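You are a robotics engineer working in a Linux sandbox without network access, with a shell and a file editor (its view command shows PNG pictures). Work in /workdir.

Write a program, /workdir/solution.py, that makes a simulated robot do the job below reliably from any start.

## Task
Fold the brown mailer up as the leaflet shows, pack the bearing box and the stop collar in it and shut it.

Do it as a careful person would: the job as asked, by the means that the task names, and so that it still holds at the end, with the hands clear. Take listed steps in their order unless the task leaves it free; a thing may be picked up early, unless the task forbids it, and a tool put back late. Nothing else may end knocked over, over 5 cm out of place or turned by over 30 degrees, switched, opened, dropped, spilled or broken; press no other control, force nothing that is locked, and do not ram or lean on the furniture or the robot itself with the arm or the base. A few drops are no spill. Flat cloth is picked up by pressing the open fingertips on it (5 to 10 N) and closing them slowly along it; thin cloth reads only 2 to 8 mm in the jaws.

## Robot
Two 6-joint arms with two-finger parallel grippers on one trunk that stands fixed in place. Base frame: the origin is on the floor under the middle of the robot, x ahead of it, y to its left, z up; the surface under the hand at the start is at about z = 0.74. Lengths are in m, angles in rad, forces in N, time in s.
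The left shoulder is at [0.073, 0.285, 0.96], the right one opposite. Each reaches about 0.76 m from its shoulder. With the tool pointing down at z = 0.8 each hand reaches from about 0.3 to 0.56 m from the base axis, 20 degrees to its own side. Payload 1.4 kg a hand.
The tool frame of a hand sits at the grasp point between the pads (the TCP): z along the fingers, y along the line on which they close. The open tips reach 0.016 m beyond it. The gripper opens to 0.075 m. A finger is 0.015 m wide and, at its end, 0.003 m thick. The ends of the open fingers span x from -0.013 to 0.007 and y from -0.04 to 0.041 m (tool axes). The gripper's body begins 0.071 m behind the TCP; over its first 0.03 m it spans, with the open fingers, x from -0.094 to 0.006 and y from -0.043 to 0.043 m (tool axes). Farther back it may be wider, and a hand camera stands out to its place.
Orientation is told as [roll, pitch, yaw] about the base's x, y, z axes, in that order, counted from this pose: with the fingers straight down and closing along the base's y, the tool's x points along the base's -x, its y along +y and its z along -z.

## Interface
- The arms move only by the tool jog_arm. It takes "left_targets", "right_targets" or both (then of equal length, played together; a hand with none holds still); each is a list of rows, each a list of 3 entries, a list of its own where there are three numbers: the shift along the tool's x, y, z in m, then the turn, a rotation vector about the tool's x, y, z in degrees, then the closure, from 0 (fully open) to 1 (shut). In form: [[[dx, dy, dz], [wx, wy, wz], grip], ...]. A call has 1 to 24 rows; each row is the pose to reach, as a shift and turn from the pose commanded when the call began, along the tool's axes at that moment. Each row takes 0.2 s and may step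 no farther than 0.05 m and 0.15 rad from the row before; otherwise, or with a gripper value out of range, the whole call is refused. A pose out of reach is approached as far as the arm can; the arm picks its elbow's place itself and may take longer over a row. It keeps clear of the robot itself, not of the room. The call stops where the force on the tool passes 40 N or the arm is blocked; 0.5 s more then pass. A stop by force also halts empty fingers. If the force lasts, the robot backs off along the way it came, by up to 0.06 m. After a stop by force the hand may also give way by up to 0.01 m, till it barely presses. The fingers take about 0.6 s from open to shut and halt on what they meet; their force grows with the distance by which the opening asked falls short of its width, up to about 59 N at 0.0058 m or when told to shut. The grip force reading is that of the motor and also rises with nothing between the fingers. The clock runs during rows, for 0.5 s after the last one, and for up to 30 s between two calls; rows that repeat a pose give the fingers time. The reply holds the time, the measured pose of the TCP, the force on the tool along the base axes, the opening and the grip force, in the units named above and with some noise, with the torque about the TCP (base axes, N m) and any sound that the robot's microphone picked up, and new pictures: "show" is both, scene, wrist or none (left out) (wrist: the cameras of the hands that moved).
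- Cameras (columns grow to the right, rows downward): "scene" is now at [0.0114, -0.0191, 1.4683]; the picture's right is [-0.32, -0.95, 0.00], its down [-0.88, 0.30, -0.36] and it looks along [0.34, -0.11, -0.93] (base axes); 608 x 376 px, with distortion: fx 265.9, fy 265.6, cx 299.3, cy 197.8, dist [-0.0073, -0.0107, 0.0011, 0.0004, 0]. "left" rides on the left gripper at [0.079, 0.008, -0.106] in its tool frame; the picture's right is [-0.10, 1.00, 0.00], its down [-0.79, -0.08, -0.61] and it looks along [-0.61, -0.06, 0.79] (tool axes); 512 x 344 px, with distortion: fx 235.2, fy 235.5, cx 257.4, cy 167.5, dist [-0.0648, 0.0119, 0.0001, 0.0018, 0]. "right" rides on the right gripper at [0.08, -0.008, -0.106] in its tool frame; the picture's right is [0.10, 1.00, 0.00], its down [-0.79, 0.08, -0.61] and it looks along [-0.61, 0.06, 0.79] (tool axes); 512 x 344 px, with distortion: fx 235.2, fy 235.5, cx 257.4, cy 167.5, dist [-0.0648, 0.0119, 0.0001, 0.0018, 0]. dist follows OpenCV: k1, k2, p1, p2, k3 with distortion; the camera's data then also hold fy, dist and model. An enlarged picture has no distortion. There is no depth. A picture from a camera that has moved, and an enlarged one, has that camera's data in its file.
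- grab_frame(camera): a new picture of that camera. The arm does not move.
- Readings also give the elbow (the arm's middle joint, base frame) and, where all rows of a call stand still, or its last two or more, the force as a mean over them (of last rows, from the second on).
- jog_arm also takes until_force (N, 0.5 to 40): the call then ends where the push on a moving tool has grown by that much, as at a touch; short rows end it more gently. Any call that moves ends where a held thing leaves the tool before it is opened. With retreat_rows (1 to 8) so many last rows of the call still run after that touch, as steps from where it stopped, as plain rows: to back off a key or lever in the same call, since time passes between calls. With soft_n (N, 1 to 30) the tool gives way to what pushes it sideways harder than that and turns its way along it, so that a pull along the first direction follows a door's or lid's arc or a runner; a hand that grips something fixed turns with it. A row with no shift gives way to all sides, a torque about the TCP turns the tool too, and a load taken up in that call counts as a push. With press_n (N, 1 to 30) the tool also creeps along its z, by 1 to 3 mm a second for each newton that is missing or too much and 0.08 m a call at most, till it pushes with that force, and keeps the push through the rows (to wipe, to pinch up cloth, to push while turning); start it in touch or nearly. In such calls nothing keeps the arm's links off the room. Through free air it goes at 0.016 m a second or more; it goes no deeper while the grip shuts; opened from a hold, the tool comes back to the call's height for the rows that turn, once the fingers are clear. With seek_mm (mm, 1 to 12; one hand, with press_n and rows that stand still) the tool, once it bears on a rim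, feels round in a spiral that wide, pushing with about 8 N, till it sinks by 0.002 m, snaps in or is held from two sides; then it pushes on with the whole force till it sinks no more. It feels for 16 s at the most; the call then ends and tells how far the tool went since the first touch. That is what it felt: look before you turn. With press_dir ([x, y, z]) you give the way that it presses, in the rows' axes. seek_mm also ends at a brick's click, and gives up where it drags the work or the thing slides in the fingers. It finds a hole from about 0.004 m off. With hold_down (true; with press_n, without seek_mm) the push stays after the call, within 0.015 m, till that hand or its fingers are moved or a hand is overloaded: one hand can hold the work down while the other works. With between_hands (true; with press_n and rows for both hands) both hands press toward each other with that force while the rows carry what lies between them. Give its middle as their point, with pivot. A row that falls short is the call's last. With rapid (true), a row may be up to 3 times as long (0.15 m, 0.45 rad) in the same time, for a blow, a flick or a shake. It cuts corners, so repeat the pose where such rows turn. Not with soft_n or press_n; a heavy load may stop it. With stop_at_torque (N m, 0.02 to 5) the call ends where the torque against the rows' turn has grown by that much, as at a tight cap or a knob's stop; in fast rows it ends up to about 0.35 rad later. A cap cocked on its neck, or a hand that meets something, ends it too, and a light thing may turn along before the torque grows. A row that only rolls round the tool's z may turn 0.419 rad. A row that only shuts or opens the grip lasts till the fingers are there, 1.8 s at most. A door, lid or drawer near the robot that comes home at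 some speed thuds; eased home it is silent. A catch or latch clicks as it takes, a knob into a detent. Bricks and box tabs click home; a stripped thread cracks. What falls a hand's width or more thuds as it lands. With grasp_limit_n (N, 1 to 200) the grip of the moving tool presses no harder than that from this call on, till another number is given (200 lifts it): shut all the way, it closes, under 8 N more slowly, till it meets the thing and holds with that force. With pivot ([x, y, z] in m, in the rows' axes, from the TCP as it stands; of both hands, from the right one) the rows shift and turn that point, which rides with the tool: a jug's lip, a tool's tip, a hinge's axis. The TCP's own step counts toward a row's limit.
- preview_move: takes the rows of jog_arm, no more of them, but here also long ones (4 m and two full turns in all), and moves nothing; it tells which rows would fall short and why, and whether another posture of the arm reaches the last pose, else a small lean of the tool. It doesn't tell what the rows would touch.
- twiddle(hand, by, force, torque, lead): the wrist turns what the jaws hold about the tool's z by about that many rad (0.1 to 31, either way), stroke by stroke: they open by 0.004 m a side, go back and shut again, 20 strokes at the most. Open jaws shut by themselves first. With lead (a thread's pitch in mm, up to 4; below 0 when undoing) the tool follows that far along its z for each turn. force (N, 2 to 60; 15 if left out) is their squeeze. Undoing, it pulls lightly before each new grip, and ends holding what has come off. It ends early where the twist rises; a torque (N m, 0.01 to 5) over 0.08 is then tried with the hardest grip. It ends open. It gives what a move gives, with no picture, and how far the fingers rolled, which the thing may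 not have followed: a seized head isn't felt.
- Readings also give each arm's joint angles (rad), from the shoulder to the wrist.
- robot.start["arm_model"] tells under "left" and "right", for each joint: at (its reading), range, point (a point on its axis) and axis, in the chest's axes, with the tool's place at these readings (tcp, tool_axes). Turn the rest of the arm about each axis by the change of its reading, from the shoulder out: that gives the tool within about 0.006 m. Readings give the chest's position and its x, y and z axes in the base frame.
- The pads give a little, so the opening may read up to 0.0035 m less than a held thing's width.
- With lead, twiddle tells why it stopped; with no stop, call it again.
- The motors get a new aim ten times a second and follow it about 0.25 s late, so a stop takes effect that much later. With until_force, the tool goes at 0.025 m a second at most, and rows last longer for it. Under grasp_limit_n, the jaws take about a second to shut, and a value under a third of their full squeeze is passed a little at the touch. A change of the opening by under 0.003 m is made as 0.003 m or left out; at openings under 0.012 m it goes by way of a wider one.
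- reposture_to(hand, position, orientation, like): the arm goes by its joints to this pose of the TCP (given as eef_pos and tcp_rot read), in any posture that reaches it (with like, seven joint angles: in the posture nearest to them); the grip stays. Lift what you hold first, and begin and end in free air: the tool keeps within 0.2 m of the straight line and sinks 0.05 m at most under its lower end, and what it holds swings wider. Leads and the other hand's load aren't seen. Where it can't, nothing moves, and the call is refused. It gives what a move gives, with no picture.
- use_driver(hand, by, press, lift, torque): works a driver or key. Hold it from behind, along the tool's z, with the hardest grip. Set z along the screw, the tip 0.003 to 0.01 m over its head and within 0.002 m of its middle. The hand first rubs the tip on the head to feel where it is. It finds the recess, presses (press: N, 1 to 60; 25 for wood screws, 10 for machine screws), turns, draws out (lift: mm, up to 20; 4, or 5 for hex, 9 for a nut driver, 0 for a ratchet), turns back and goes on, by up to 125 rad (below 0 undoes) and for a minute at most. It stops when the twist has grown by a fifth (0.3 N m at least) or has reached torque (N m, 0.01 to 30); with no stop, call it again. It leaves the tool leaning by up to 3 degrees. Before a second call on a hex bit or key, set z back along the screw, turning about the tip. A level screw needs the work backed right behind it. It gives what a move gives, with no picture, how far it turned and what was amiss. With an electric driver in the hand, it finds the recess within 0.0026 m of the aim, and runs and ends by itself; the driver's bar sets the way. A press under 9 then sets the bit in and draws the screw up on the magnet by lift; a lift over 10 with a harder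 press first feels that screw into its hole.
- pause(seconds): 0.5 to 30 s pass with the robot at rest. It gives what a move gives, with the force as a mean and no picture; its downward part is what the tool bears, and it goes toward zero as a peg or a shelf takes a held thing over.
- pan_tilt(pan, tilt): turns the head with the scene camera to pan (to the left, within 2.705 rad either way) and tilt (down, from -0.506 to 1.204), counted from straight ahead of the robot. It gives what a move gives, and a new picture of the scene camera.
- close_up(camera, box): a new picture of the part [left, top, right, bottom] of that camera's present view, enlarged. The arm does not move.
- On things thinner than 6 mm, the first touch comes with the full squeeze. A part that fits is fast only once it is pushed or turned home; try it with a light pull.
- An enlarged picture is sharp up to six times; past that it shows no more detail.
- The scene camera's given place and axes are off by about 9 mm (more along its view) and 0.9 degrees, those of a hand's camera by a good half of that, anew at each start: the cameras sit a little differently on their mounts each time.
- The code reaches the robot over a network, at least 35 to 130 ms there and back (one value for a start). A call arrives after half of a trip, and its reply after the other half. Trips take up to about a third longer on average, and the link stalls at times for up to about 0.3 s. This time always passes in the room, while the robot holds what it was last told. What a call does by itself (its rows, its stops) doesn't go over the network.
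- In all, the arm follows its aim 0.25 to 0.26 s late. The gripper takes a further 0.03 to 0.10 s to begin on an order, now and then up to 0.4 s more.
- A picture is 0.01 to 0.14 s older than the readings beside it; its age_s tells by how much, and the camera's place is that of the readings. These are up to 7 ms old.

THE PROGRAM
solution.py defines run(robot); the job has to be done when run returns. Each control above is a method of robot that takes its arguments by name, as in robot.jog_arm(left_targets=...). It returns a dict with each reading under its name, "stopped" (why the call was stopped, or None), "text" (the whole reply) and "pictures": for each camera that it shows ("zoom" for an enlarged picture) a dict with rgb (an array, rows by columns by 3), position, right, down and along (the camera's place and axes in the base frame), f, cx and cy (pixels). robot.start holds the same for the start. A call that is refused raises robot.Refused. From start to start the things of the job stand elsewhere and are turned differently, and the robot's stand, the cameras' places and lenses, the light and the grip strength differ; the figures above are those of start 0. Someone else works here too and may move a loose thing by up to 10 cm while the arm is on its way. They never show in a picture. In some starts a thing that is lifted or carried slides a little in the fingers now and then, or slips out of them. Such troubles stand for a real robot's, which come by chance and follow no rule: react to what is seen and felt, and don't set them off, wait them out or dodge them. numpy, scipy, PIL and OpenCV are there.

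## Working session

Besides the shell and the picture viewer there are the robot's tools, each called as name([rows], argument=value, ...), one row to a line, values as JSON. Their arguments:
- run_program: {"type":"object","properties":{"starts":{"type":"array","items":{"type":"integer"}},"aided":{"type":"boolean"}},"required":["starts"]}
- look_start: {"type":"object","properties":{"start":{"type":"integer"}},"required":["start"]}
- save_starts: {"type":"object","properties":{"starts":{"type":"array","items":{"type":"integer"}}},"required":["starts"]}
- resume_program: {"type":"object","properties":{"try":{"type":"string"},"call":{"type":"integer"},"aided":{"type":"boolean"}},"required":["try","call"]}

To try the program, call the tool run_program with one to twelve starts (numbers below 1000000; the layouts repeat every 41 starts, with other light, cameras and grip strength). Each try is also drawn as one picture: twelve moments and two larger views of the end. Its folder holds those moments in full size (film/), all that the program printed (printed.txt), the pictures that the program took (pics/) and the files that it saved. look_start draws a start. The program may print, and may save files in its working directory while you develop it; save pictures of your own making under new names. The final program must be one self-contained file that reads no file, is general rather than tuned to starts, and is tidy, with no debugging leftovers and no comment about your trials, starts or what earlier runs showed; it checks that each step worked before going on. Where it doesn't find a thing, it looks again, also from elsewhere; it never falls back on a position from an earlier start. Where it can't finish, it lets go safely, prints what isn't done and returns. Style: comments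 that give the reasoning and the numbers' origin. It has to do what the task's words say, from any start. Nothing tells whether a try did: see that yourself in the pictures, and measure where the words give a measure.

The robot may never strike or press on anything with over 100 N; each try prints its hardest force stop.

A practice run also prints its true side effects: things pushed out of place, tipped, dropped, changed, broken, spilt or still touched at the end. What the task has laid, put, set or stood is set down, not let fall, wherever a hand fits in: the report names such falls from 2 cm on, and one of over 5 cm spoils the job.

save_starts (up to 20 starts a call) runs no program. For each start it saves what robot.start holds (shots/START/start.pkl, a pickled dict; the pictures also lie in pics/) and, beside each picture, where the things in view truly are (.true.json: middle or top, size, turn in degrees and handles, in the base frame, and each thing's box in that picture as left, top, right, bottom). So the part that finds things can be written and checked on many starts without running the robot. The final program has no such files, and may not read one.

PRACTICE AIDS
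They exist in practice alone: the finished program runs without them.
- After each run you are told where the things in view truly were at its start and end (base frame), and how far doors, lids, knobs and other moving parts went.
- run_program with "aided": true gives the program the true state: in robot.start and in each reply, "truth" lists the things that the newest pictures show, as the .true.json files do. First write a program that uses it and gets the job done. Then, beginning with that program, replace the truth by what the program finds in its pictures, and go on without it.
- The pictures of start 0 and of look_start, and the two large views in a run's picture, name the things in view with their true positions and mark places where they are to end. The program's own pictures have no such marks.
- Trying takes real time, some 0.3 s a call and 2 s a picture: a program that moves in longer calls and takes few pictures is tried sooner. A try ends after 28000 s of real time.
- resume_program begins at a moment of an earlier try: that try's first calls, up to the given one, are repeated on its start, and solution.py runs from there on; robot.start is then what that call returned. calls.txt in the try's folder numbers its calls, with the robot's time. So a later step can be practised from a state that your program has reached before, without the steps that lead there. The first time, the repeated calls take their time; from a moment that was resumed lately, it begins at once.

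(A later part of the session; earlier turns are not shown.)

```bash
cd /workdir; wc -l src/*.py; cat solution.py; cat src/f_rig.py
```

```text
   98 src/a_geom.py
  125 src/b_arm.py
   89 src/c_mailer.py
  226 src/d_vision.py
    8 src/dev.py
  111 src/e_bench.py
   77 src/e_calib.py
  246 src/f_rig.py
  229 src/g_job.py
  138 src/h_fold.py
 1347 total
import sys; sys.path.insert(0,'/workdir/src')
from h_fold import *
def run(robot):
    j=Folder.restore(robot,'030_start17',108); rig=j.rig; R,Lh='right','left'
    j.back_wall(R); rig.unsure.add(R); j.rest(); j.st('done'); j.locate(); j.snap('back'); j.save()
    robot.pan_tilt(pan=2.5,tilt=-0.5)
from e_bench import *  #DEV
import pickle  #DEV


# ---------------------------------------------------------------- moving and looking

# Moves are written in a frame that lies on the bench, mostly the mailer's. AHEAD is the
# frame of a mailer that squarely faces the robot: x to the robot's right, y away from it.
AHEAD = -90.0
UPRIGHT = turn(2, -AHEAD) @ TOOL_DOWN      # fingers down, closing along x, camera toward -y


def attitude(lean_x, lean_y, roll):
    """An upright hand, rolled about the vertical and then leant over toward +x and +y."""
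    return rot((-lean_y, lean_x, 0)) @ turn(2, roll) @ UPRIGHT


def attitude_of(R):
    back = -R[:, 2]
    lean = back[:2] * np.degrees(np.arccos(np.clip(back[2], -1, 1))) / (np.linalg.norm(back[:2]) + 1e-9)
    camera = rot((-lean[1], lean[0], 0)).T @ R[:, 0]
    return vec(*lean, np.degrees(np.arctan2(camera[0], -camera[1])))


class Way:
    """A waypoint in the base frame, kept as numbers that may be interpolated.

    point is where the tip of one finger's pad (finger = 1 or -1, along the tool's y) or the
    middle between both tips (0) is to be, and force is what it is to exert there."""

    def __init__(self, numbers):
        self.numbers = numbers
        self.point, self.force = numbers[0:3], numbers[3:6]
        self.width, self.offset = numbers[9], vec(0, numbers[10], TIP)
        R = turn(2, AHEAD) @ attitude(*numbers[6:9])
        self.pose = pose(R, self.point - R @ self.offset)

    @staticmethod
    def at(place, point, lean, width=0, finger=0, force=(0, 0, 0)):
        """From a point, lean (x, y, roll) and force given in the frame at place."""
        frame, extra = on_table(place), wrap(place[2] - AHEAD)
        lean = turn(2, extra) @ vec(*lean) + extra * UP
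        return Way(np.r_[apply(frame, point), frame[:3, :3] @ force, lean, width, finger * width / 2])

    @staticmethod
    def of(T, width, side=0, force=(0, 0, 0)):
        """From a pose of the tool in the base frame, with the point side mm along the tool's y."""
        return Way(np.r_[apply(T, (0, side, TIP)), force, attitude_of(turn(2, -AHEAD) @ T[:3, :3]), width, side])

    def turned(self, by):
        """Turned about its point by a rotation vector in the base frame."""
        numbers = self.numbers.copy()
        numbers[6:9] = attitude_of(turn(2, -AHEAD) @ rot(by) @ self.pose[:3, :3])
        return Way(numbers)

    def raised(self, height):
        return self.but(self.point + height * UP)

    def toward(self, other, share):
        return Way(self.numbers + share * (other.numbers - self.numbers))

    def but(self, point=None, force=None, width=None):
        numbers = self.numbers.copy()
        for part, value in ((slice(0, 3), point), (slice(3, 6), force)):
            if value is not None:
                numbers[part] = value
        if width is not None:
            numbers[9:] = width, numbers[10] * width / max(self.width, 1e-6)
        return Way(numbers)


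class Rig:
    """The robot, with moves through true waypoints and pictures with true poses."""

    def __init__(self, robot):
        self.robot, self.reply = robot, robot.start
        self.arms = {hand: Arm(hand) for hand in SIDE}
        self.calibration = Calibration(self.arms)
        self.commanded, self.way, self.gripping, self.unsure = {}, {}, set(), set()
        self.overview = self.bench = None
        self.calls, self.truth = 0, {}  #DEV
        for hand in SIDE:
            self.take_pose(hand)

    def call(self, name, **arguments):
        self.calls += 1  #DEV
        reply = getattr(self.robot, name)(**arguments)
        if 'left_joint angles' in reply:
            self.reply = reply
        self.note(name, reply)  #DEV
        return reply

    def joints(self, hand):
        return self.arms[hand].joints(self.reply)

    def width(self, hand):
        return 1000 * self.reply[hand + '_grip_width']

    def load(self, hand):
        """Force on the tool along the base axes."""
        return np.array(self.reply.get(hand + '_mean force', self.reply[hand + '_contact_force']), float)

    def tool(self, hand):
        return self.arms[hand].true_pose(self.joints(hand), load=self.load(hand), at=self.way[hand].offset)

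    def here(self, hand, force=(0, 0, 0), side=None):
        """A waypoint where the hand has truly come to rest: its force is then the only one."""
        way = self.way[hand]
        return Way.of(self.tool(hand), way.width, way.offset[1] if side is None else side, force)

    def point(self, hand):
        """Where the point of the present waypoint has truly got to."""
        return apply(self.tool(hand), self.way[hand].offset)

    def take_pose(self, hand):
        """Goes on from where the arm stands, as the robot does after a stop."""
        T, old = self.arms[hand].true_pose(self.joints(hand)), self.way.get(hand)
        self.commanded[hand] = self.arms[hand].chain(self.joints(hand))[0]
        self.way[hand] = Way.of(T, old.width, old.offset[1]) if old else Way.of(T, self.width(hand))

    def aim(self, hand, way):
        return self.arms[hand].aim(way.pose, way.point, way.force)

    def go(self, paths, step=45, settle=0, **options):
        """Plays {hand: waypoints} together, step mm in each row of 0.2 s; tells whether it got through."""
        paths = {hand: path if isinstance(path, list) else [path] for hand, path in paths.items()}
        rows, now = [], {hand: self.way[hand] for hand in paths}
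        for i in range(max(map(len, paths.values()))):
            goal = {hand: path[min(i, len(path) - 1)] for hand, path in paths.items()}
            count = 1
            for hand in paths:
                before = self.aim(hand, now[hand]) if rows else self.commanded[hand]
                change = as_nudge(inverse(before) @ self.aim(hand, goal[hand]))
                # 8 degrees keep a row within the 0.15 rad that it may turn
                count = max(count, np.linalg.norm(change[:3]) / step, np.linalg.norm(change[3:]) / 8)
                if goal[hand].force.any():      # the jaws act sooner than the arm, so in touch they go slowly
                    count = max(count, abs(goal[hand].width - now[hand].width) / 4)
            count = int(np.ceil(count - 0.01))
            rows += [{hand: now[hand].toward(goal[hand], (k + 1) / count) for hand in paths} for k in range(count)]
            now = goal
        return self.play(rows + rows[-1:] * settle, **options)

    def play(self, rows, **options):
        """Sends rows of waypoints, split where one would step too far, 24 to a call."""
        hands, steps = list(rows[0]), []
        before = {hand: self.commanded[hand] for hand in hands}
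        for row in rows:
            change = {hand: as_nudge(inverse(before[hand]) @ self.aim(hand, row[hand])) for hand in hands}
            count = int(max(max(np.linalg.norm(c[:3]) / 49, np.linalg.norm(c[3:]) / 8.5) for c in change.values())) + 1
            steps += [(row, {hand: before[hand] @ nudge(change[hand] * (k + 1) / count) for hand in hands})
                      for k in range(count)]
            before = steps[-1][1]
        self.check(rows)  #DEV
        for first in range(0, len(steps), 24):
            chunk, targets = steps[first:first + 24], {}
            for hand in hands:
                shifts = [as_nudge(inverse(self.commanded[hand]) @ poses[hand]) for _, poses in chunk]
                targets[hand + '_targets'] = [
                    [(shift[:3] / 1000).tolist(), shift[3:].tolist(),
                     1.0 if hand in self.gripping else float(np.clip(1 - row[hand].width / OPENING, 0, 1))]
                    for shift, (row, _) in zip(shifts, chunk)]
                self.way[hand], self.commanded[hand] = chunk[-1][0][hand], chunk[-1][1][hand]
            if self.call('jog_arm', **targets, **options)['stopped']:
                for hand in SIDE:
                    self.take_pose(hand)
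                self.unsure.update(hands)
                return False
        return True

    def confirm(self, hand):
        """An arm settles for a moment after a stop, so its aim is known anew only by an absolute move."""
        T = self.commanded[hand]
        try:
            self.call('reposture_to', hand=hand, position=(T[:3, 3] / 1000).tolist(),
                      orientation=Rotation.from_matrix(T[:3, :3] @ TOOL_DOWN).as_euler('xyz').tolist(),
                      like=list(self.reply[hand + '_joint angles']))
            self.unsure.discard(hand)
        except self.robot.Refused:
            pass

    def room(self, hand, poses, width=OPENING):
        """Clearance of the hand in each pose from shelf, leaflet and joint limits (3 mm to the degree)."""
        points = apply(poses, hand_points(width))
        shelf = np.linalg.norm(np.maximum(np.maximum(SHELF.min(0) - points, points - SHELF.max(0)), 0), axis=-1)
        gaps = np.minimum(shelf - 8, self.bench.leaflet_gap(points) if self.bench else 99)
        return np.minimum(gaps.min(-1), 3 * self.arms[hand].margin(poses))

    def room_along(self, hand, ways):
        return self.room(hand, np.array([way.pose for way in ways])).min()

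    def picture(self, data, hand=None):
        """A picture with its true pose and the robot's own parts marked."""
        picture = Picture(data)
        picture.arm = self.arms.get(hand)
        if hand:
            picture.joints = self.joints(hand)
            picture.mount = inverse(picture.arm.chain(picture.joints)[0]) @ picture.told
        picture.pose = self.calibration.camera(picture)
        solids = [SHELF]
        for name, arm in self.arms.items():
            solids += arm.solids(self.joints(name), self.width(name))
        picture.hide(solids, 6 if hand else int(picture.focal[0] / 130))
        self.pictures = getattr(self, 'pictures', [])[-3:] + [picture]  #DEV
        return picture

    def hand_picture(self, hand):
        return self.picture(self.call('grab_frame', camera=hand)['pictures'][hand], hand)

    def scene_picture(self):
        """The head looks straight ahead and as far down as it can, and is never moved again."""
        self.overview = self.picture(self.call('pan_tilt', pan=0.0, tilt=1.2)['pictures']['scene'])
        return self.overview

    def close_up(self, points):
        """An enlarged part of the scene camera's view that holds these points."""
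        pixels = self.overview.project(points)
        middle, half = (pixels.max(0) + pixels.min(0)) / 2, (pixels.max(0) - pixels.min(0)) / 2 + 6
        size = vec(*self.overview.size[::-1]) - 1
        half = np.minimum(max(half / size) * size, size / 2)
        middle = np.clip(middle, half, size - half)
        box = [int(round(v)) for v in (*(middle - half), *(middle + half))]
        return self.picture(self.call('close_up', camera='scene', box=box)['pictures']['zoom'])
    #DEV<
    def note(self, name, reply):
        for t in reply.get('truth') or []: self.truth[t['name'].replace('brown mailer ','')]=t
        self.fresh=[t['name'].replace('brown mailer ','') for t in reply.get('truth') or []]
        if reply.get('stopped'): log('STOP',self.calls,reply['stopped'])
        for line in reply['text'].splitlines():
            if line and not line.startswith(('t:','left_','right_','chest','head','truth','{','[')) and not any(k in line for k in('stops so far','stopped in row','picture','joints allow','taken','cx and cy')) and len(line)<400: log('  >',self.calls,line)
    def check(self, rows):
        for hand in rows[0]:
            m=min(self.arms[hand].margin(r[hand].pose) for r in rows)
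            if m<2: log('REACH',self.calls+1,hand,round(m,1),*[self.arms[hand].solve(r[hand].pose)[0].round() for r in rows if self.arms[hand].margin(r[hand].pose)==m][:1])
            if m<-4: raise Failed('reach')
        import sys; sys.path.insert(0,'/workdir'); from plan import handpts,cKDTree
        worst={}
        for r in rows:
            W={**self.way,**r}; P={h:apply(W[h].pose,handpts(int(round(W[h].width/5)*5))) for h in SIDE}
            d={'hands':cKDTree(P['left'][::2]).query(P['right'][::2],distance_upper_bound=40)[0].min()-8}
            for h in r:
                far=np.linalg.norm(P[h]-apply(W[h].pose,TIP*UP),axis=1)>55
                d['table '+h]=P[h][far,2].min()-TABLE+5; d['shelf '+h]=np.linalg.norm(np.maximum(np.maximum(SHELF.min(0)-P[h],P[h]-SHELF.max(0)),0),axis=1).min()
            for k,v in d.items(): worst[k]=min(worst.get(k,99),v)
        bad={k:round(v) for k,v in worst.items() if v<14}
        if bad: log('NEAR',self.calls+1,bad)
    #DEV>
```

```bash
cd /workdir; cat src/g_job.py src/h_fold.py
```

```text
from f_rig import *  #DEV


# ---------------------------------------------------------------- the job

class Job:
    def __init__(self, robot):
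        self.rig = Rig(robot)
        self.place, self.angles = None, {}
        self.items = goods()

    def rest(self, *hands, out=300):
        self.rig.go({hand: Way.at((0, 0, AHEAD), (-out * SIDE[hand], 340, 210), (0, 0, 0), OPENING) for hand in hands or SIDE})
        for hand in sorted(self.rig.unsure & set(hands or SIDE)):
            self.rig.confirm(hand)

    def stand_aside(self):
        self.rig.go({hand: [Way.at((0, 0, AHEAD), (-420 * s, 340, 215), (0, -10, 0), OPENING),
                            Way.at((0, 0, AHEAD), (-600 * s, 240, 220), (20 * s, -10, 40 * s), OPENING)]
                     for hand, s in SIDE.items()})

    def see(self, item, picture, around=None):
        """Looks for the item in a picture and notes its place; tells whether it was found."""
        spot = item.spot(picture, self.rig.bench, around)
        if spot is not None and picture is self.rig.overview:
            picture = self.rig.close_up(block((-65, 65), (-65, 65), (0,)) + (*spot, TABLE))
        place = None if spot is None else item.fit(picture, spot)
        if place is not None:
            item.place = place
        return place is not None

    def grasps(self, item, place, pitches):
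        """Ways to hold the item at place, the jaws level and square to its sides: (roll, pitch, way)."""
        turns = np.arange(0, 360, 15) if item.round else np.arange(0, 360, 90) + place[2] - AHEAD
        return [(roll, pitch, Way.at((*place[:2], AHEAD), (0, 0, 4 + 6 * abs(sin(pitch))),
                                     (pitch * sin(roll), -pitch * cos(roll), roll), OPENING))
                for roll in wrap(turns) for pitch in pitches]

    def pick(self, item, hand, pitches):
        rig = self.rig
        for _ in range(6):
            def merit(grasp):
                roll, pitch, way = grasp
                return min(rig.room_along(hand, [way, way.raised(30), way.raised(70)]), 40) - 0.2 * abs(pitch) - 0.05 * abs(roll)
            aimed = item.place
            roll, pitch, way = max(self.grasps(item, aimed, pitches), key=merit)
            way = way.but(way.point - 8 * way.pose[:3, 2] / way.pose[2, 2] * (1, 1, 0))
            log('grasp', roll, pitch, merit((roll, pitch, way)))
            rig.go({hand: way.raised(60)}, settle=1)
            if not self.see(item, rig.hand_picture(hand), aimed):
                raise Failed('item')
            change = item.place - aimed
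            if np.linalg.norm(change[:2]) > 15 or (not item.round and abs((change[2] + 45) % 90 - 45) > 6):
                continue
            way = way.but(way.point + (*change[:2], 0))
            rig.go({hand: [way.raised(30), way]}, step=15, settle=1)
            self.st('down', hand)
            rig.gripping.add(hand)
            rig.go({hand: way}, settle=4, grasp_limit_n=item.squeeze)
            self.st('grip', hand)
            if abs(rig.width(hand) - item.width + 1.5) < 4:
                return roll, pitch, way
            self.release(hand)
        raise Failed('pick')

    def release(self, hand, width=OPENING, rise=60):
        rig = self.rig
        rig.gripping.discard(hand)
        way = rig.way[hand].but(width=width)
        rig.go({hand: [way] * 3 + [way.raised(rise)]}, step=20, grasp_limit_n=200)

    def park(self, item, hand, spot):
        rig = self.rig
        roll, pitch, way = self.pick(item, hand, (-20, 0, 20))
        goal = way.but(way.point + (*(spot - item.place[:2]), 0))
        rig.go({hand: [way.raised(14), goal.raised(14)]}, step=20)
        self.st('carried', hand)
        rig.go({hand: goal.raised(-2)}, step=8, settle=1)
        self.st('set', hand)
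        self.release(hand)
        self.see(item, rig.hand_picture(hand), spot)

    def find_mailer(self):
        rig = self.rig
        self.rest(out=420)
        picture = rig.scene_picture()
        place, share = match_blank(picture, vec(400, -50), 300, np.arange(-180, 180, 4))
        log('blank', place, share)
        self.place = place

    def calibrate(self, leans):
        rig, calibration = self.rig, self.rig.calibration
        calibration.places.append(self.place)
        calibration.add(rig.close_up(np.vstack(footprint(self.place, {}))))
        spots = apply(on_table(self.place), [(0, y, 0) for y in range(0, 161, 20)])
        for hand in SIDE:
            s = -SIDE[hand]
            for (lean_x, lean_y, roll), height in leans:
                lean = (s * lean_x, lean_y, s * roll)
                sight = attitude(*lean) @ (-73, 0, 122)
                ways = [Way.at((*spot[:2], AHEAD), height * sight / sight[2], lean, OPENING) for spot in spots]
                ways = [way for way in ways if rig.room(hand, way.pose) > 12]
                if ways:
                    rig.go({hand: min(ways, key=lambda way: abs(way.point[0] - 400))}, settle=2)
                    calibration.add(rig.hand_picture(hand))
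            self.rest(hand)
        self.place = calibration.places[-1]
        rig.overview.pose = calibration.camera(rig.overview)
        log('calibrated', calibration.cost, self.place, *('\n' + str(a.errors.round(1)) for a in rig.arms.values()))

    def locate(self, names=(), spread=15, angle_spread=20):
        rig = self.rig
        picture = rig.close_up(np.vstack(footprint(self.place, self.angles)))
        camera = inverse(picture.pose)

        def model(x):
            frame = camera @ on_table(x[:3])
            return [{n: frame @ T for n, T in panel_poses({**self.angles, **dict(zip(names, x[3:]))}).items()}]
        fit = EdgeFit([picture], model, np.r_[self.place, [self.angles.get(n, 0) for n in names]],
                      [spread, spread, spread / 3] + [angle_spread] * len(names), (20, 14, 9, 5, 3, 2))
        log('locate', fit.x.round(1), 'moved', (fit.x[:3] - self.place).round(1), fit.count(), round(fit.share(), 2), self.true())
        self.place = fit.x[:3]
        self.angles.update(zip(names, fit.x[3:]))

    def way(self, hand, point, lean, width=0, finger=0, force=(0, 0, 0)):
        """A waypoint in the mailer frame, written for the right hand and mirrored for the left."""
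        s = -SIDE[hand]
        flip = vec(s, 1, 1)
        return Way.at(self.place, flip * point, vec(s, 1, s) * lean, width, s * finger, flip * force)

    def tip(self, hand):
        """Where the hand's point is, in the coordinates of way()."""
        return apply(inverse(on_table(self.place)), self.rig.point(hand)) * (-SIDE[hand], 1, 1)

    def touch(self, hand, way, height=70):
        """Comes down on a waypoint. Joint friction keeps the hand up to 5 mm above its aim."""
        self.rig.go({hand: [way.raised(height), way.raised(12)]})
        self.rig.go({hand: way.raised(-7)}, step=7, settle=1)

    def hold(self, hand, spot, lean=(25, 0, 90), width=OPENING, force=20, height=70):
        self.touch(hand, self.way(hand, (*spot, CARD), lean, width), height)
        self.rig.go({hand: self.rig.here(hand, -force * UP)}, step=14, settle=1)
        self.st('hold', hand)

    def let_go(self, hand, shift=(0, 0, 60)):
        here = self.rig.here(hand)
        shift = turn(2, self.place[2]) @ (vec(-SIDE[hand], 1, 1) * shift)
        self.rig.go({hand: [here, here.but(here.point + shift)]}, step=25)

    def peel(self, hand, edge, heading, to, lean=0):
        rig, edge, out = self.rig, vec(*edge, 0), vec(cos(heading), sin(heading), 0)
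        inner = -1 if heading < -45 else 1
        level = rot(lean * out) @ attitude(0, 0, heading + 90 * (1 - inner))
        middle = edge + (4 - OPENING / 2) * out + (CARD / 2 + 6 * abs(sin(lean))) * UP
        down = self.way(hand, middle, attitude_of(rot(-2.5 * np.cross(out, UP)) @ level), OPENING)
        side = -SIDE[hand] * inner
        hinge, press = np.cross(-side * down.pose[:3, 1], UP), unit(0.4 * down.pose[:3, 2] - UP)
        self.touch(hand, down)
        self.cop('touch', hand)
        for _ in range(2):
            rig.go({hand: rig.here(hand, 26 * press, side * OPENING / 4)}, step=14, settle=2)
            self.cop('down', hand)
        rig.gripping.add(hand)
        rig.go({hand: rig.way[hand].but(width=OPENING - 4)}, settle=4, grasp_limit_n=9)
        self.cop('closed', hand)
        width = rig.width(hand)
        pivot = Way.of(rig.tool(hand), width, side * width / 2)
        rig.play([{hand: pivot.turned(tilt * hinge).but(force=(26 - 4 * tilt / to) * press)}
                  for tilt in (-1, -0.5, 0, 0.5, 1, 1.5, 2, 3, *np.linspace(4, to, 10))])
        self.cop('tilted', hand)
        held = rig.width(hand) > 56
        rig.gripping.discard(hand)
        rig.play([{hand: rig.way[hand].but(force=force * press, width=OPENING)} for force in (20, 16, 12, 8, 4)], grasp_limit_n=200)
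        self.let_go(hand)
        return held

    def slide(self, goal, corners, squeeze=3):
        rig, place = self.rig, self.place
        change = vec(*(goal[:2] - place[:2]), wrap(goal[2] - place[2]))

        def tip(hand, share, back, z, push=0, down=0, drag=0):
            spot, inward = vec(*corners[hand][:2], 0), vec(cos(corners[hand][2]), sin(corners[hand][2]), 0)
            here, ahead = on_table(place + share * change), on_table(place + (share + 0.01) * change)
            force = push * here[:3, :3] @ unit(sum(vec(*c[:2], 0) for c in corners.values()) - 2 * spot)
            force += drag * unit(apply(ahead, spot) - apply(here, spot)) - down * UP
            return self.upright(hand, apply(here, spot - back * inward + z * UP)).but(force=force)
        rig.go({h: [tip(h, 0, 14, 60), tip(h, 0, 14, 10)] for h in SIDE})
        rig.go({h: [tip(h, 0, 14, -1, 0, 2), tip(h, 0, 0, -1, squeeze + 1, 2)] for h in SIDE}, step=7, settle=1)
        self.st('in')
        rig.go({h: [tip(h, k, 0, -1, squeeze, 2, 2.2) for k in np.linspace(0, 1, 6)[1:]] for h in SIDE}, step=12, settle=2)
        self.place = np.array(goal, float)
        self.st('slid')
        rig.go({h: [tip(h, 1, 0, 0), tip(h, 1, 10, 8), tip(h, 1, 14, 60)] for h in SIDE}, step=20)

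    @staticmethod
    def upright(hand, point):
        """A shut hand at a point of the bench, leaning just a little for reach or off the shelf."""
        away = point[:2] - (60, 300 * SIDE[hand])
        lean = np.interp(np.linalg.norm(away), (400, 500), (0, -12)) * unit(away) + (np.interp(point[0], (200, 260), (12, 0)), 0)
        return Way(np.r_[point, 0, 0, 0, -lean[1], lean[0], -60 * SIDE[hand] + 0.4 * angle(away[1], away[0]), 0, 0])

    def snap(self, tag, half=170, centre=(0, 0, 40)):  #DEV
        p = self.rig.close_up(apply(on_table(self.place), block((-half, half), (-half * .6, half * .6), (0,)) + centre))  #DEV
        cv2.imwrite(f'{self.rig.calls:03d}_{tag}.png', p.rgb[..., ::-1].astype(np.uint8))  #DEV
    #DEV<
    def peek(self,hand,tag,k=1,half=22):
        rig=self.rig; c=Picture(rig.robot.start['pictures'][hand]) if False else None
        T=rig.way[hand].offset*(1,k,1); a=rig.arms[hand]; s=-SIDE[hand]
        R=np.column_stack([(0.1*s,1,0),(-.79,.08*s,-.61),(-.61,.06*s,.79)]); q=R.T@(T+(3,0,0)-vec(79.5,-8*s,-106)); u=vec(257,167)+235*q[:2]/q[2]
        r=rig.call('close_up',camera=hand,box=[int(u[0]-half*1.5),int(u[1]-half),int(u[0]+half*1.5),int(u[1]+half)])
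        cv2.imwrite(f'{rig.calls:03d}_{tag}.png',r['pictures']['zoom']['rgb'][...,::-1])
    def true(self):
        T=self.rig.truth; ab=lambda n:''.join(w[0] for w in n.split()).upper() if ' ' in n else n
        if 'brown mailer' not in T: return ''
        m=T['brown mailer']
        return '| '+' '.join(f"{ab(n)}={T[n]['now']:.0f}" for n in sorted(self.rig.fresh) if 'now' in T[n] and abs(T[n]['now'])>0.6)+f" M{[round(1000*c) for c in m['centre']]} {m['yaw']}"+(f" tilt {m['tilt']}" if m['tilt'] else '')
    def cop(self,tag,hand):
        rig=self.rig; T=rig.tool(hand); F=T[:3,:3].T@rig.load(hand); M=T[:3,:3].T@np.array(rig.reply[hand+'_moment'])*1000; G=inverse(on_table(self.place))@T; w=rig.width(hand)
        log(rig.calls,tag,'cop %.0f'%((M[0]+16*F[1])/F[2]) if abs(F[2])>2 else '','F',F.round(1),'tips',*(apply(G,(0,k*w/2,16)).round(1) for k in (1,-1)),'w%.1f'%w,'g',rig.reply[hand+'_gripper_force'],self.true())
    def st(self,tag,*hands):
        rig=self.rig; F=inverse(on_table(self.place))
        log(rig.calls,f"{rig.reply['t']:.0f}s",tag,*(f"{h[0]} {apply(F,rig.point(h)).round(1)} e{(F[:3,:3]@(rig.point(h)-rig.way[h].point)).round(0)} F{(F[:3,:3]@rig.load(h)).round(1)} w{rig.width(h):.1f}" for h in hands or SIDE),self.true())
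    def save(self,tag=''):
        r=self.rig.robot; self.rig.robot=None; rep=self.rig.reply; self.rig.reply={k:v for k,v in rep.items() if k!='pictures'}
        pickle.dump(self,open(f'state_{self.rig.calls}.pkl','wb')); self.rig.robot=r; log('SAVED',self.rig.calls,tag)
    @classmethod
    def restore(cls,robot,run,n):
        j=pickle.load(open(f'/workdir/runs/{run}/state_{n}.pkl','rb')); j.__class__=cls; j.rig.robot=robot; j.rig.unsure=getattr(j.rig,'unsure',set()); j.rig.gripping=getattr(j.rig,'gripping',set()); j.items=getattr(j,'items',goods()); j.rig.bench=getattr(j.rig,'bench',None); return j
    #DEV>
from g_job import *  #DEV


def between(value, knots, *columns):
    return vec(*(np.interp(value, knots, column) for column in columns))


class Folder(Job):
    def on(self, name, x, y, z=0, **angles):
        """A point of a panel's flat outline in the mailer frame, and the way that folds the panel."""
        T = panel_poses({**self.angles, **{n.replace('_', ' '): a for n, a in angles.items()}})[name]
        return apply(T, (x, y, z)), T[:3, 2]

    def bend(self, hand, path, start, end, force, most, stride=14):
        rig, angles = self.rig, np.arange(start - 20, end + 20.0)
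        track, reached = np.array([path(a).point for a in angles]), start
        for _ in range(30):
            way = path(min(reached + stride, end + 4))
            rig.go({hand: way.but(force=force * way.force)}, step=14, settle=1)
            tip = rig.point(hand)
            reached = angles[np.linalg.norm(track - tip, axis=1).argmin()]
            self.st(f'bend {reached:.0f} f{force:.1f}', hand)
            force = max(force + 0.14 * (way.point - tip) @ way.force, 0)
            if reached >= end - 3 or force > most:
                break
        return reached

    def ease(self, hand, path, start, end):
        self.rig.go({hand: [path(a).but(force=0) for a in np.linspace(start, end, 7)[1:]]}, step=14)

    def crease(self, hand, push):
        rig, push = self.rig, unit(push - 0.5 * UP)
        rig.go({hand: rig.here(hand, 7 * push)}, step=6, settle=2)
        start = rig.point(hand)
        if np.linalg.norm(start - rig.way[hand].point) > 12:
            raise Failed('no wall')
        for force in (15, 21, 26, 30, 34):
            rig.go({hand: rig.here(hand, force * push)}, step=6, settle=2)
            self.st(f'crease {force} {np.linalg.norm(rig.point(hand) - start):.1f}', hand)
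            if np.linalg.norm(rig.point(hand) - start) > 11.5:
                break
        rig.go({hand: rig.here(hand, 5 * push)}, step=8)

    def back_wall(self, hand):
        rig, other = self.rig, OTHER[hand]

        def path(fold):
            y, *lean, drag = between(
                fold, (0, 15, 35, 60, 80, 100, 112, 124, 135, 137), (186, 186, 186, 186, 186, 186, 186, 150, 108, 108),
                (60, 70, 72, 68, 58, 46, 40, 28, 18, 18), (-10, -10, -10, 0, 8, 14, 10, 10, 10, 10),
                (0, 0, 0, 0, 0, 0, 10, 35, 70, 70), (0, 0, 0, 0, 0, 0, 0.6, 0.6, 0.6, 0))
            point, push = self.on('lid', 68, y, -4, back=fold, lid=4)
            return self.way(hand, point, lean, 0, 0, unit(push - drag * vec(0, cos(fold), sin(fold))))
        self.peel(hand, (134.5, 186), 0, 32, 25)
        rig.go({hand: self.way(hand, (160, 186, 70), (50, -10, 0))})
        self.hold(other, (20, -14), (30, -16, 90), 0, 24)
        rig.go({hand: [self.way(hand, (x, 186, z), (lean, -10, 0), 0, 0, (-push, 0, 0.7 * push)) for x, z, lean, push in
                       ((150, 20, 55, 0), (145, 2, 55, 0), (118, 2, 55, 0), (92, 3, 57, 1.5), (66, 8, 60, 2))]}, step=15)
        self.st('under', hand)
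        reached = self.bend(hand, path, 8, 100, 2, 6)
        self.ease(hand, path, reached, 38)
        self.let_go(other, (30, -20, 110))
        self.hold(other, (168, 0), (40, 0, 90), OPENING, 30, height=110)
        reached = self.bend(hand, path, 48, 139, 0.5, 9, 12)
        self.crease(hand, path(140).force)
        self.ease(hand, path, 136, 72)
        self.let_go(hand, (100, 10, 20))
        self.let_go(other)
        self.angles.update({'back': 85, hand + ' wing': 22})

    def front_wall(self, hand):
        rig, other = self.rig, OTHER[hand]

        def path(x):
            def way(fold):
                lean = np.interp(fold, (20, 60, 110, 160), (28, 32, 25, 15))
                edge, push = self.on('front', x, -119, -CARD / 2, front=fold)
                along = vec(0, sin(lean), -cos(lean)) if fold < 90 - lean else vec(0, cos(fold), -sin(fold))
                width = np.interp(fold, (90, 120), (50, 10))
                return self.way(hand, edge + 11 * along, (np.interp(fold, (10, 50), (5, 18)), -lean, 90), width, 1, push)
            return way
        self.peel(hand, (55, -119), -90, 32, -18)
        self.rest(hand)
        self.locate()
        self.hold(other, (55, -2), (28, 0, 90), 55, 28)
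        rig.go({hand: [self.way(hand, p, (5, -28, 90), 50, 1) for p in ((55, -135, 70), (55, -130, 3), (55, -116, 3))]}, step=25)
        self.st('under', hand)
        reached = self.bend(hand, path(55), 8, 80, 3, 9)
        self.ease(hand, path(55), reached, 20)
        self.let_go(other, (10, 0, 100))
        self.hold(other, (168, 0), (40, 0, 90), OPENING, 30, height=110)
        rig.go({hand: path(-35)(20).but(force=0)}, step=25)
        self.bend(hand, path(-35), 30, 138, 1, 8)
        self.crease(hand, path(-35)(140).force)
        self.ease(hand, path(-35), 136, 70)
        self.let_go(hand)
        self.let_go(other)
        self.angles['front'] = 85

    def ear(self, hand, wall):
        s, knots = (-1 if wall == 'front' else 1), (0, 30, 60, 90, 120, 145, 165)
        leans = (((53, 48, 42, 40, 38, 35, 35), (-22, -26, -24, -12, -2, 6, 10), (-25, -35, -50, -65, -72, -75, -75)) if s < 0 else
                 ((58, 58, 57, 50, 40, 30, 22), (-12, -12, -13, -20, -30, -37, -39), (-12, -10, -15, -30, -45, -58, -68)))

        def path(fold, x=130, z=-4):
            point, push = self.on(f'right {wall} ear', x, 72 * s, z, **{f'right_{wall}_ear': fold})
            return self.way(hand, point, between(fold, knots, *leans), 0, 0, push)
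        beside = path(0, 168, -14).but(force=0)
        self.rig.go({hand: [beside.raised(80), beside, path(0, 130, -14).but(force=0)]})
        self.st('behind', hand)
        reached = self.bend(hand, path, 0, 165, 1.3, 5, stride=24)
        self.snap(hand + wall, 120)
        self.ease(hand, path, reached, 75)
        self.rig.go({hand: [path(75, 135, -16).but(force=0), path(75, 135, -30).but(force=0).raised(70)]}, step=25)
        self.angles[f'{hand} {wall} ear'] = 85
        self.st('free', hand)

    def astride(self, hand, point, tilt, lean, width, force=(0, 0, 0)):
        """The jaws across a side wall, tilted outward and leant toward the front; point is the inner tip."""
        return self.way(hand, point, attitude_of(turn(1, tilt) @ turn(0, lean) @ attitude(0, 0, 0)), width, 1, force)

    def raising(self, hand):
        def path(fold):
            curl, tilt, depth, lean, width = between(fold, (0, 20, 45, 95), (10, 24, 24, 24), (52, 52, 50, 42), (8, 10, 13, 22),
                                                     (8, 12, 18, 20), (0, 0, 0, 56))
            edge, push = self.on('right inner', 223, -8, -CARD / 2 - 2, right_outer=fold, right_top=curl / 3, right_inner=2 * curl / 3)
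            slope = max(fold + curl, 90 - tilt)
            return self.astride(hand, edge - depth * vec(cos(slope), 0, sin(slope)), tilt, lean, width, push)
        return path

    def rolling(self, hand):
        def path(curl):
            outer, inner, tilt, y, lean, back = between(
                curl, (25, 60, 90, 120, 150, 180), (96, 98, 92, 90, 90, 90), (16, 38, 52, 66, 78, 90), (42, 36, 25, 14, 5, 0),
                (-8, -14, -20, -20, -20, -20), (20, 23, 26, 26, 26, 26), (108, 100, 96, 96, 95.5, 95))
            point, push = self.on('right inner', 201, y, -CARD / 2 - 1, right_outer=outer, right_top=curl - inner, right_inner=inner)
            return self.astride(hand, point, tilt, lean, min((back - point[0]) / cos(tilt), OPENING), push)
        return path
```

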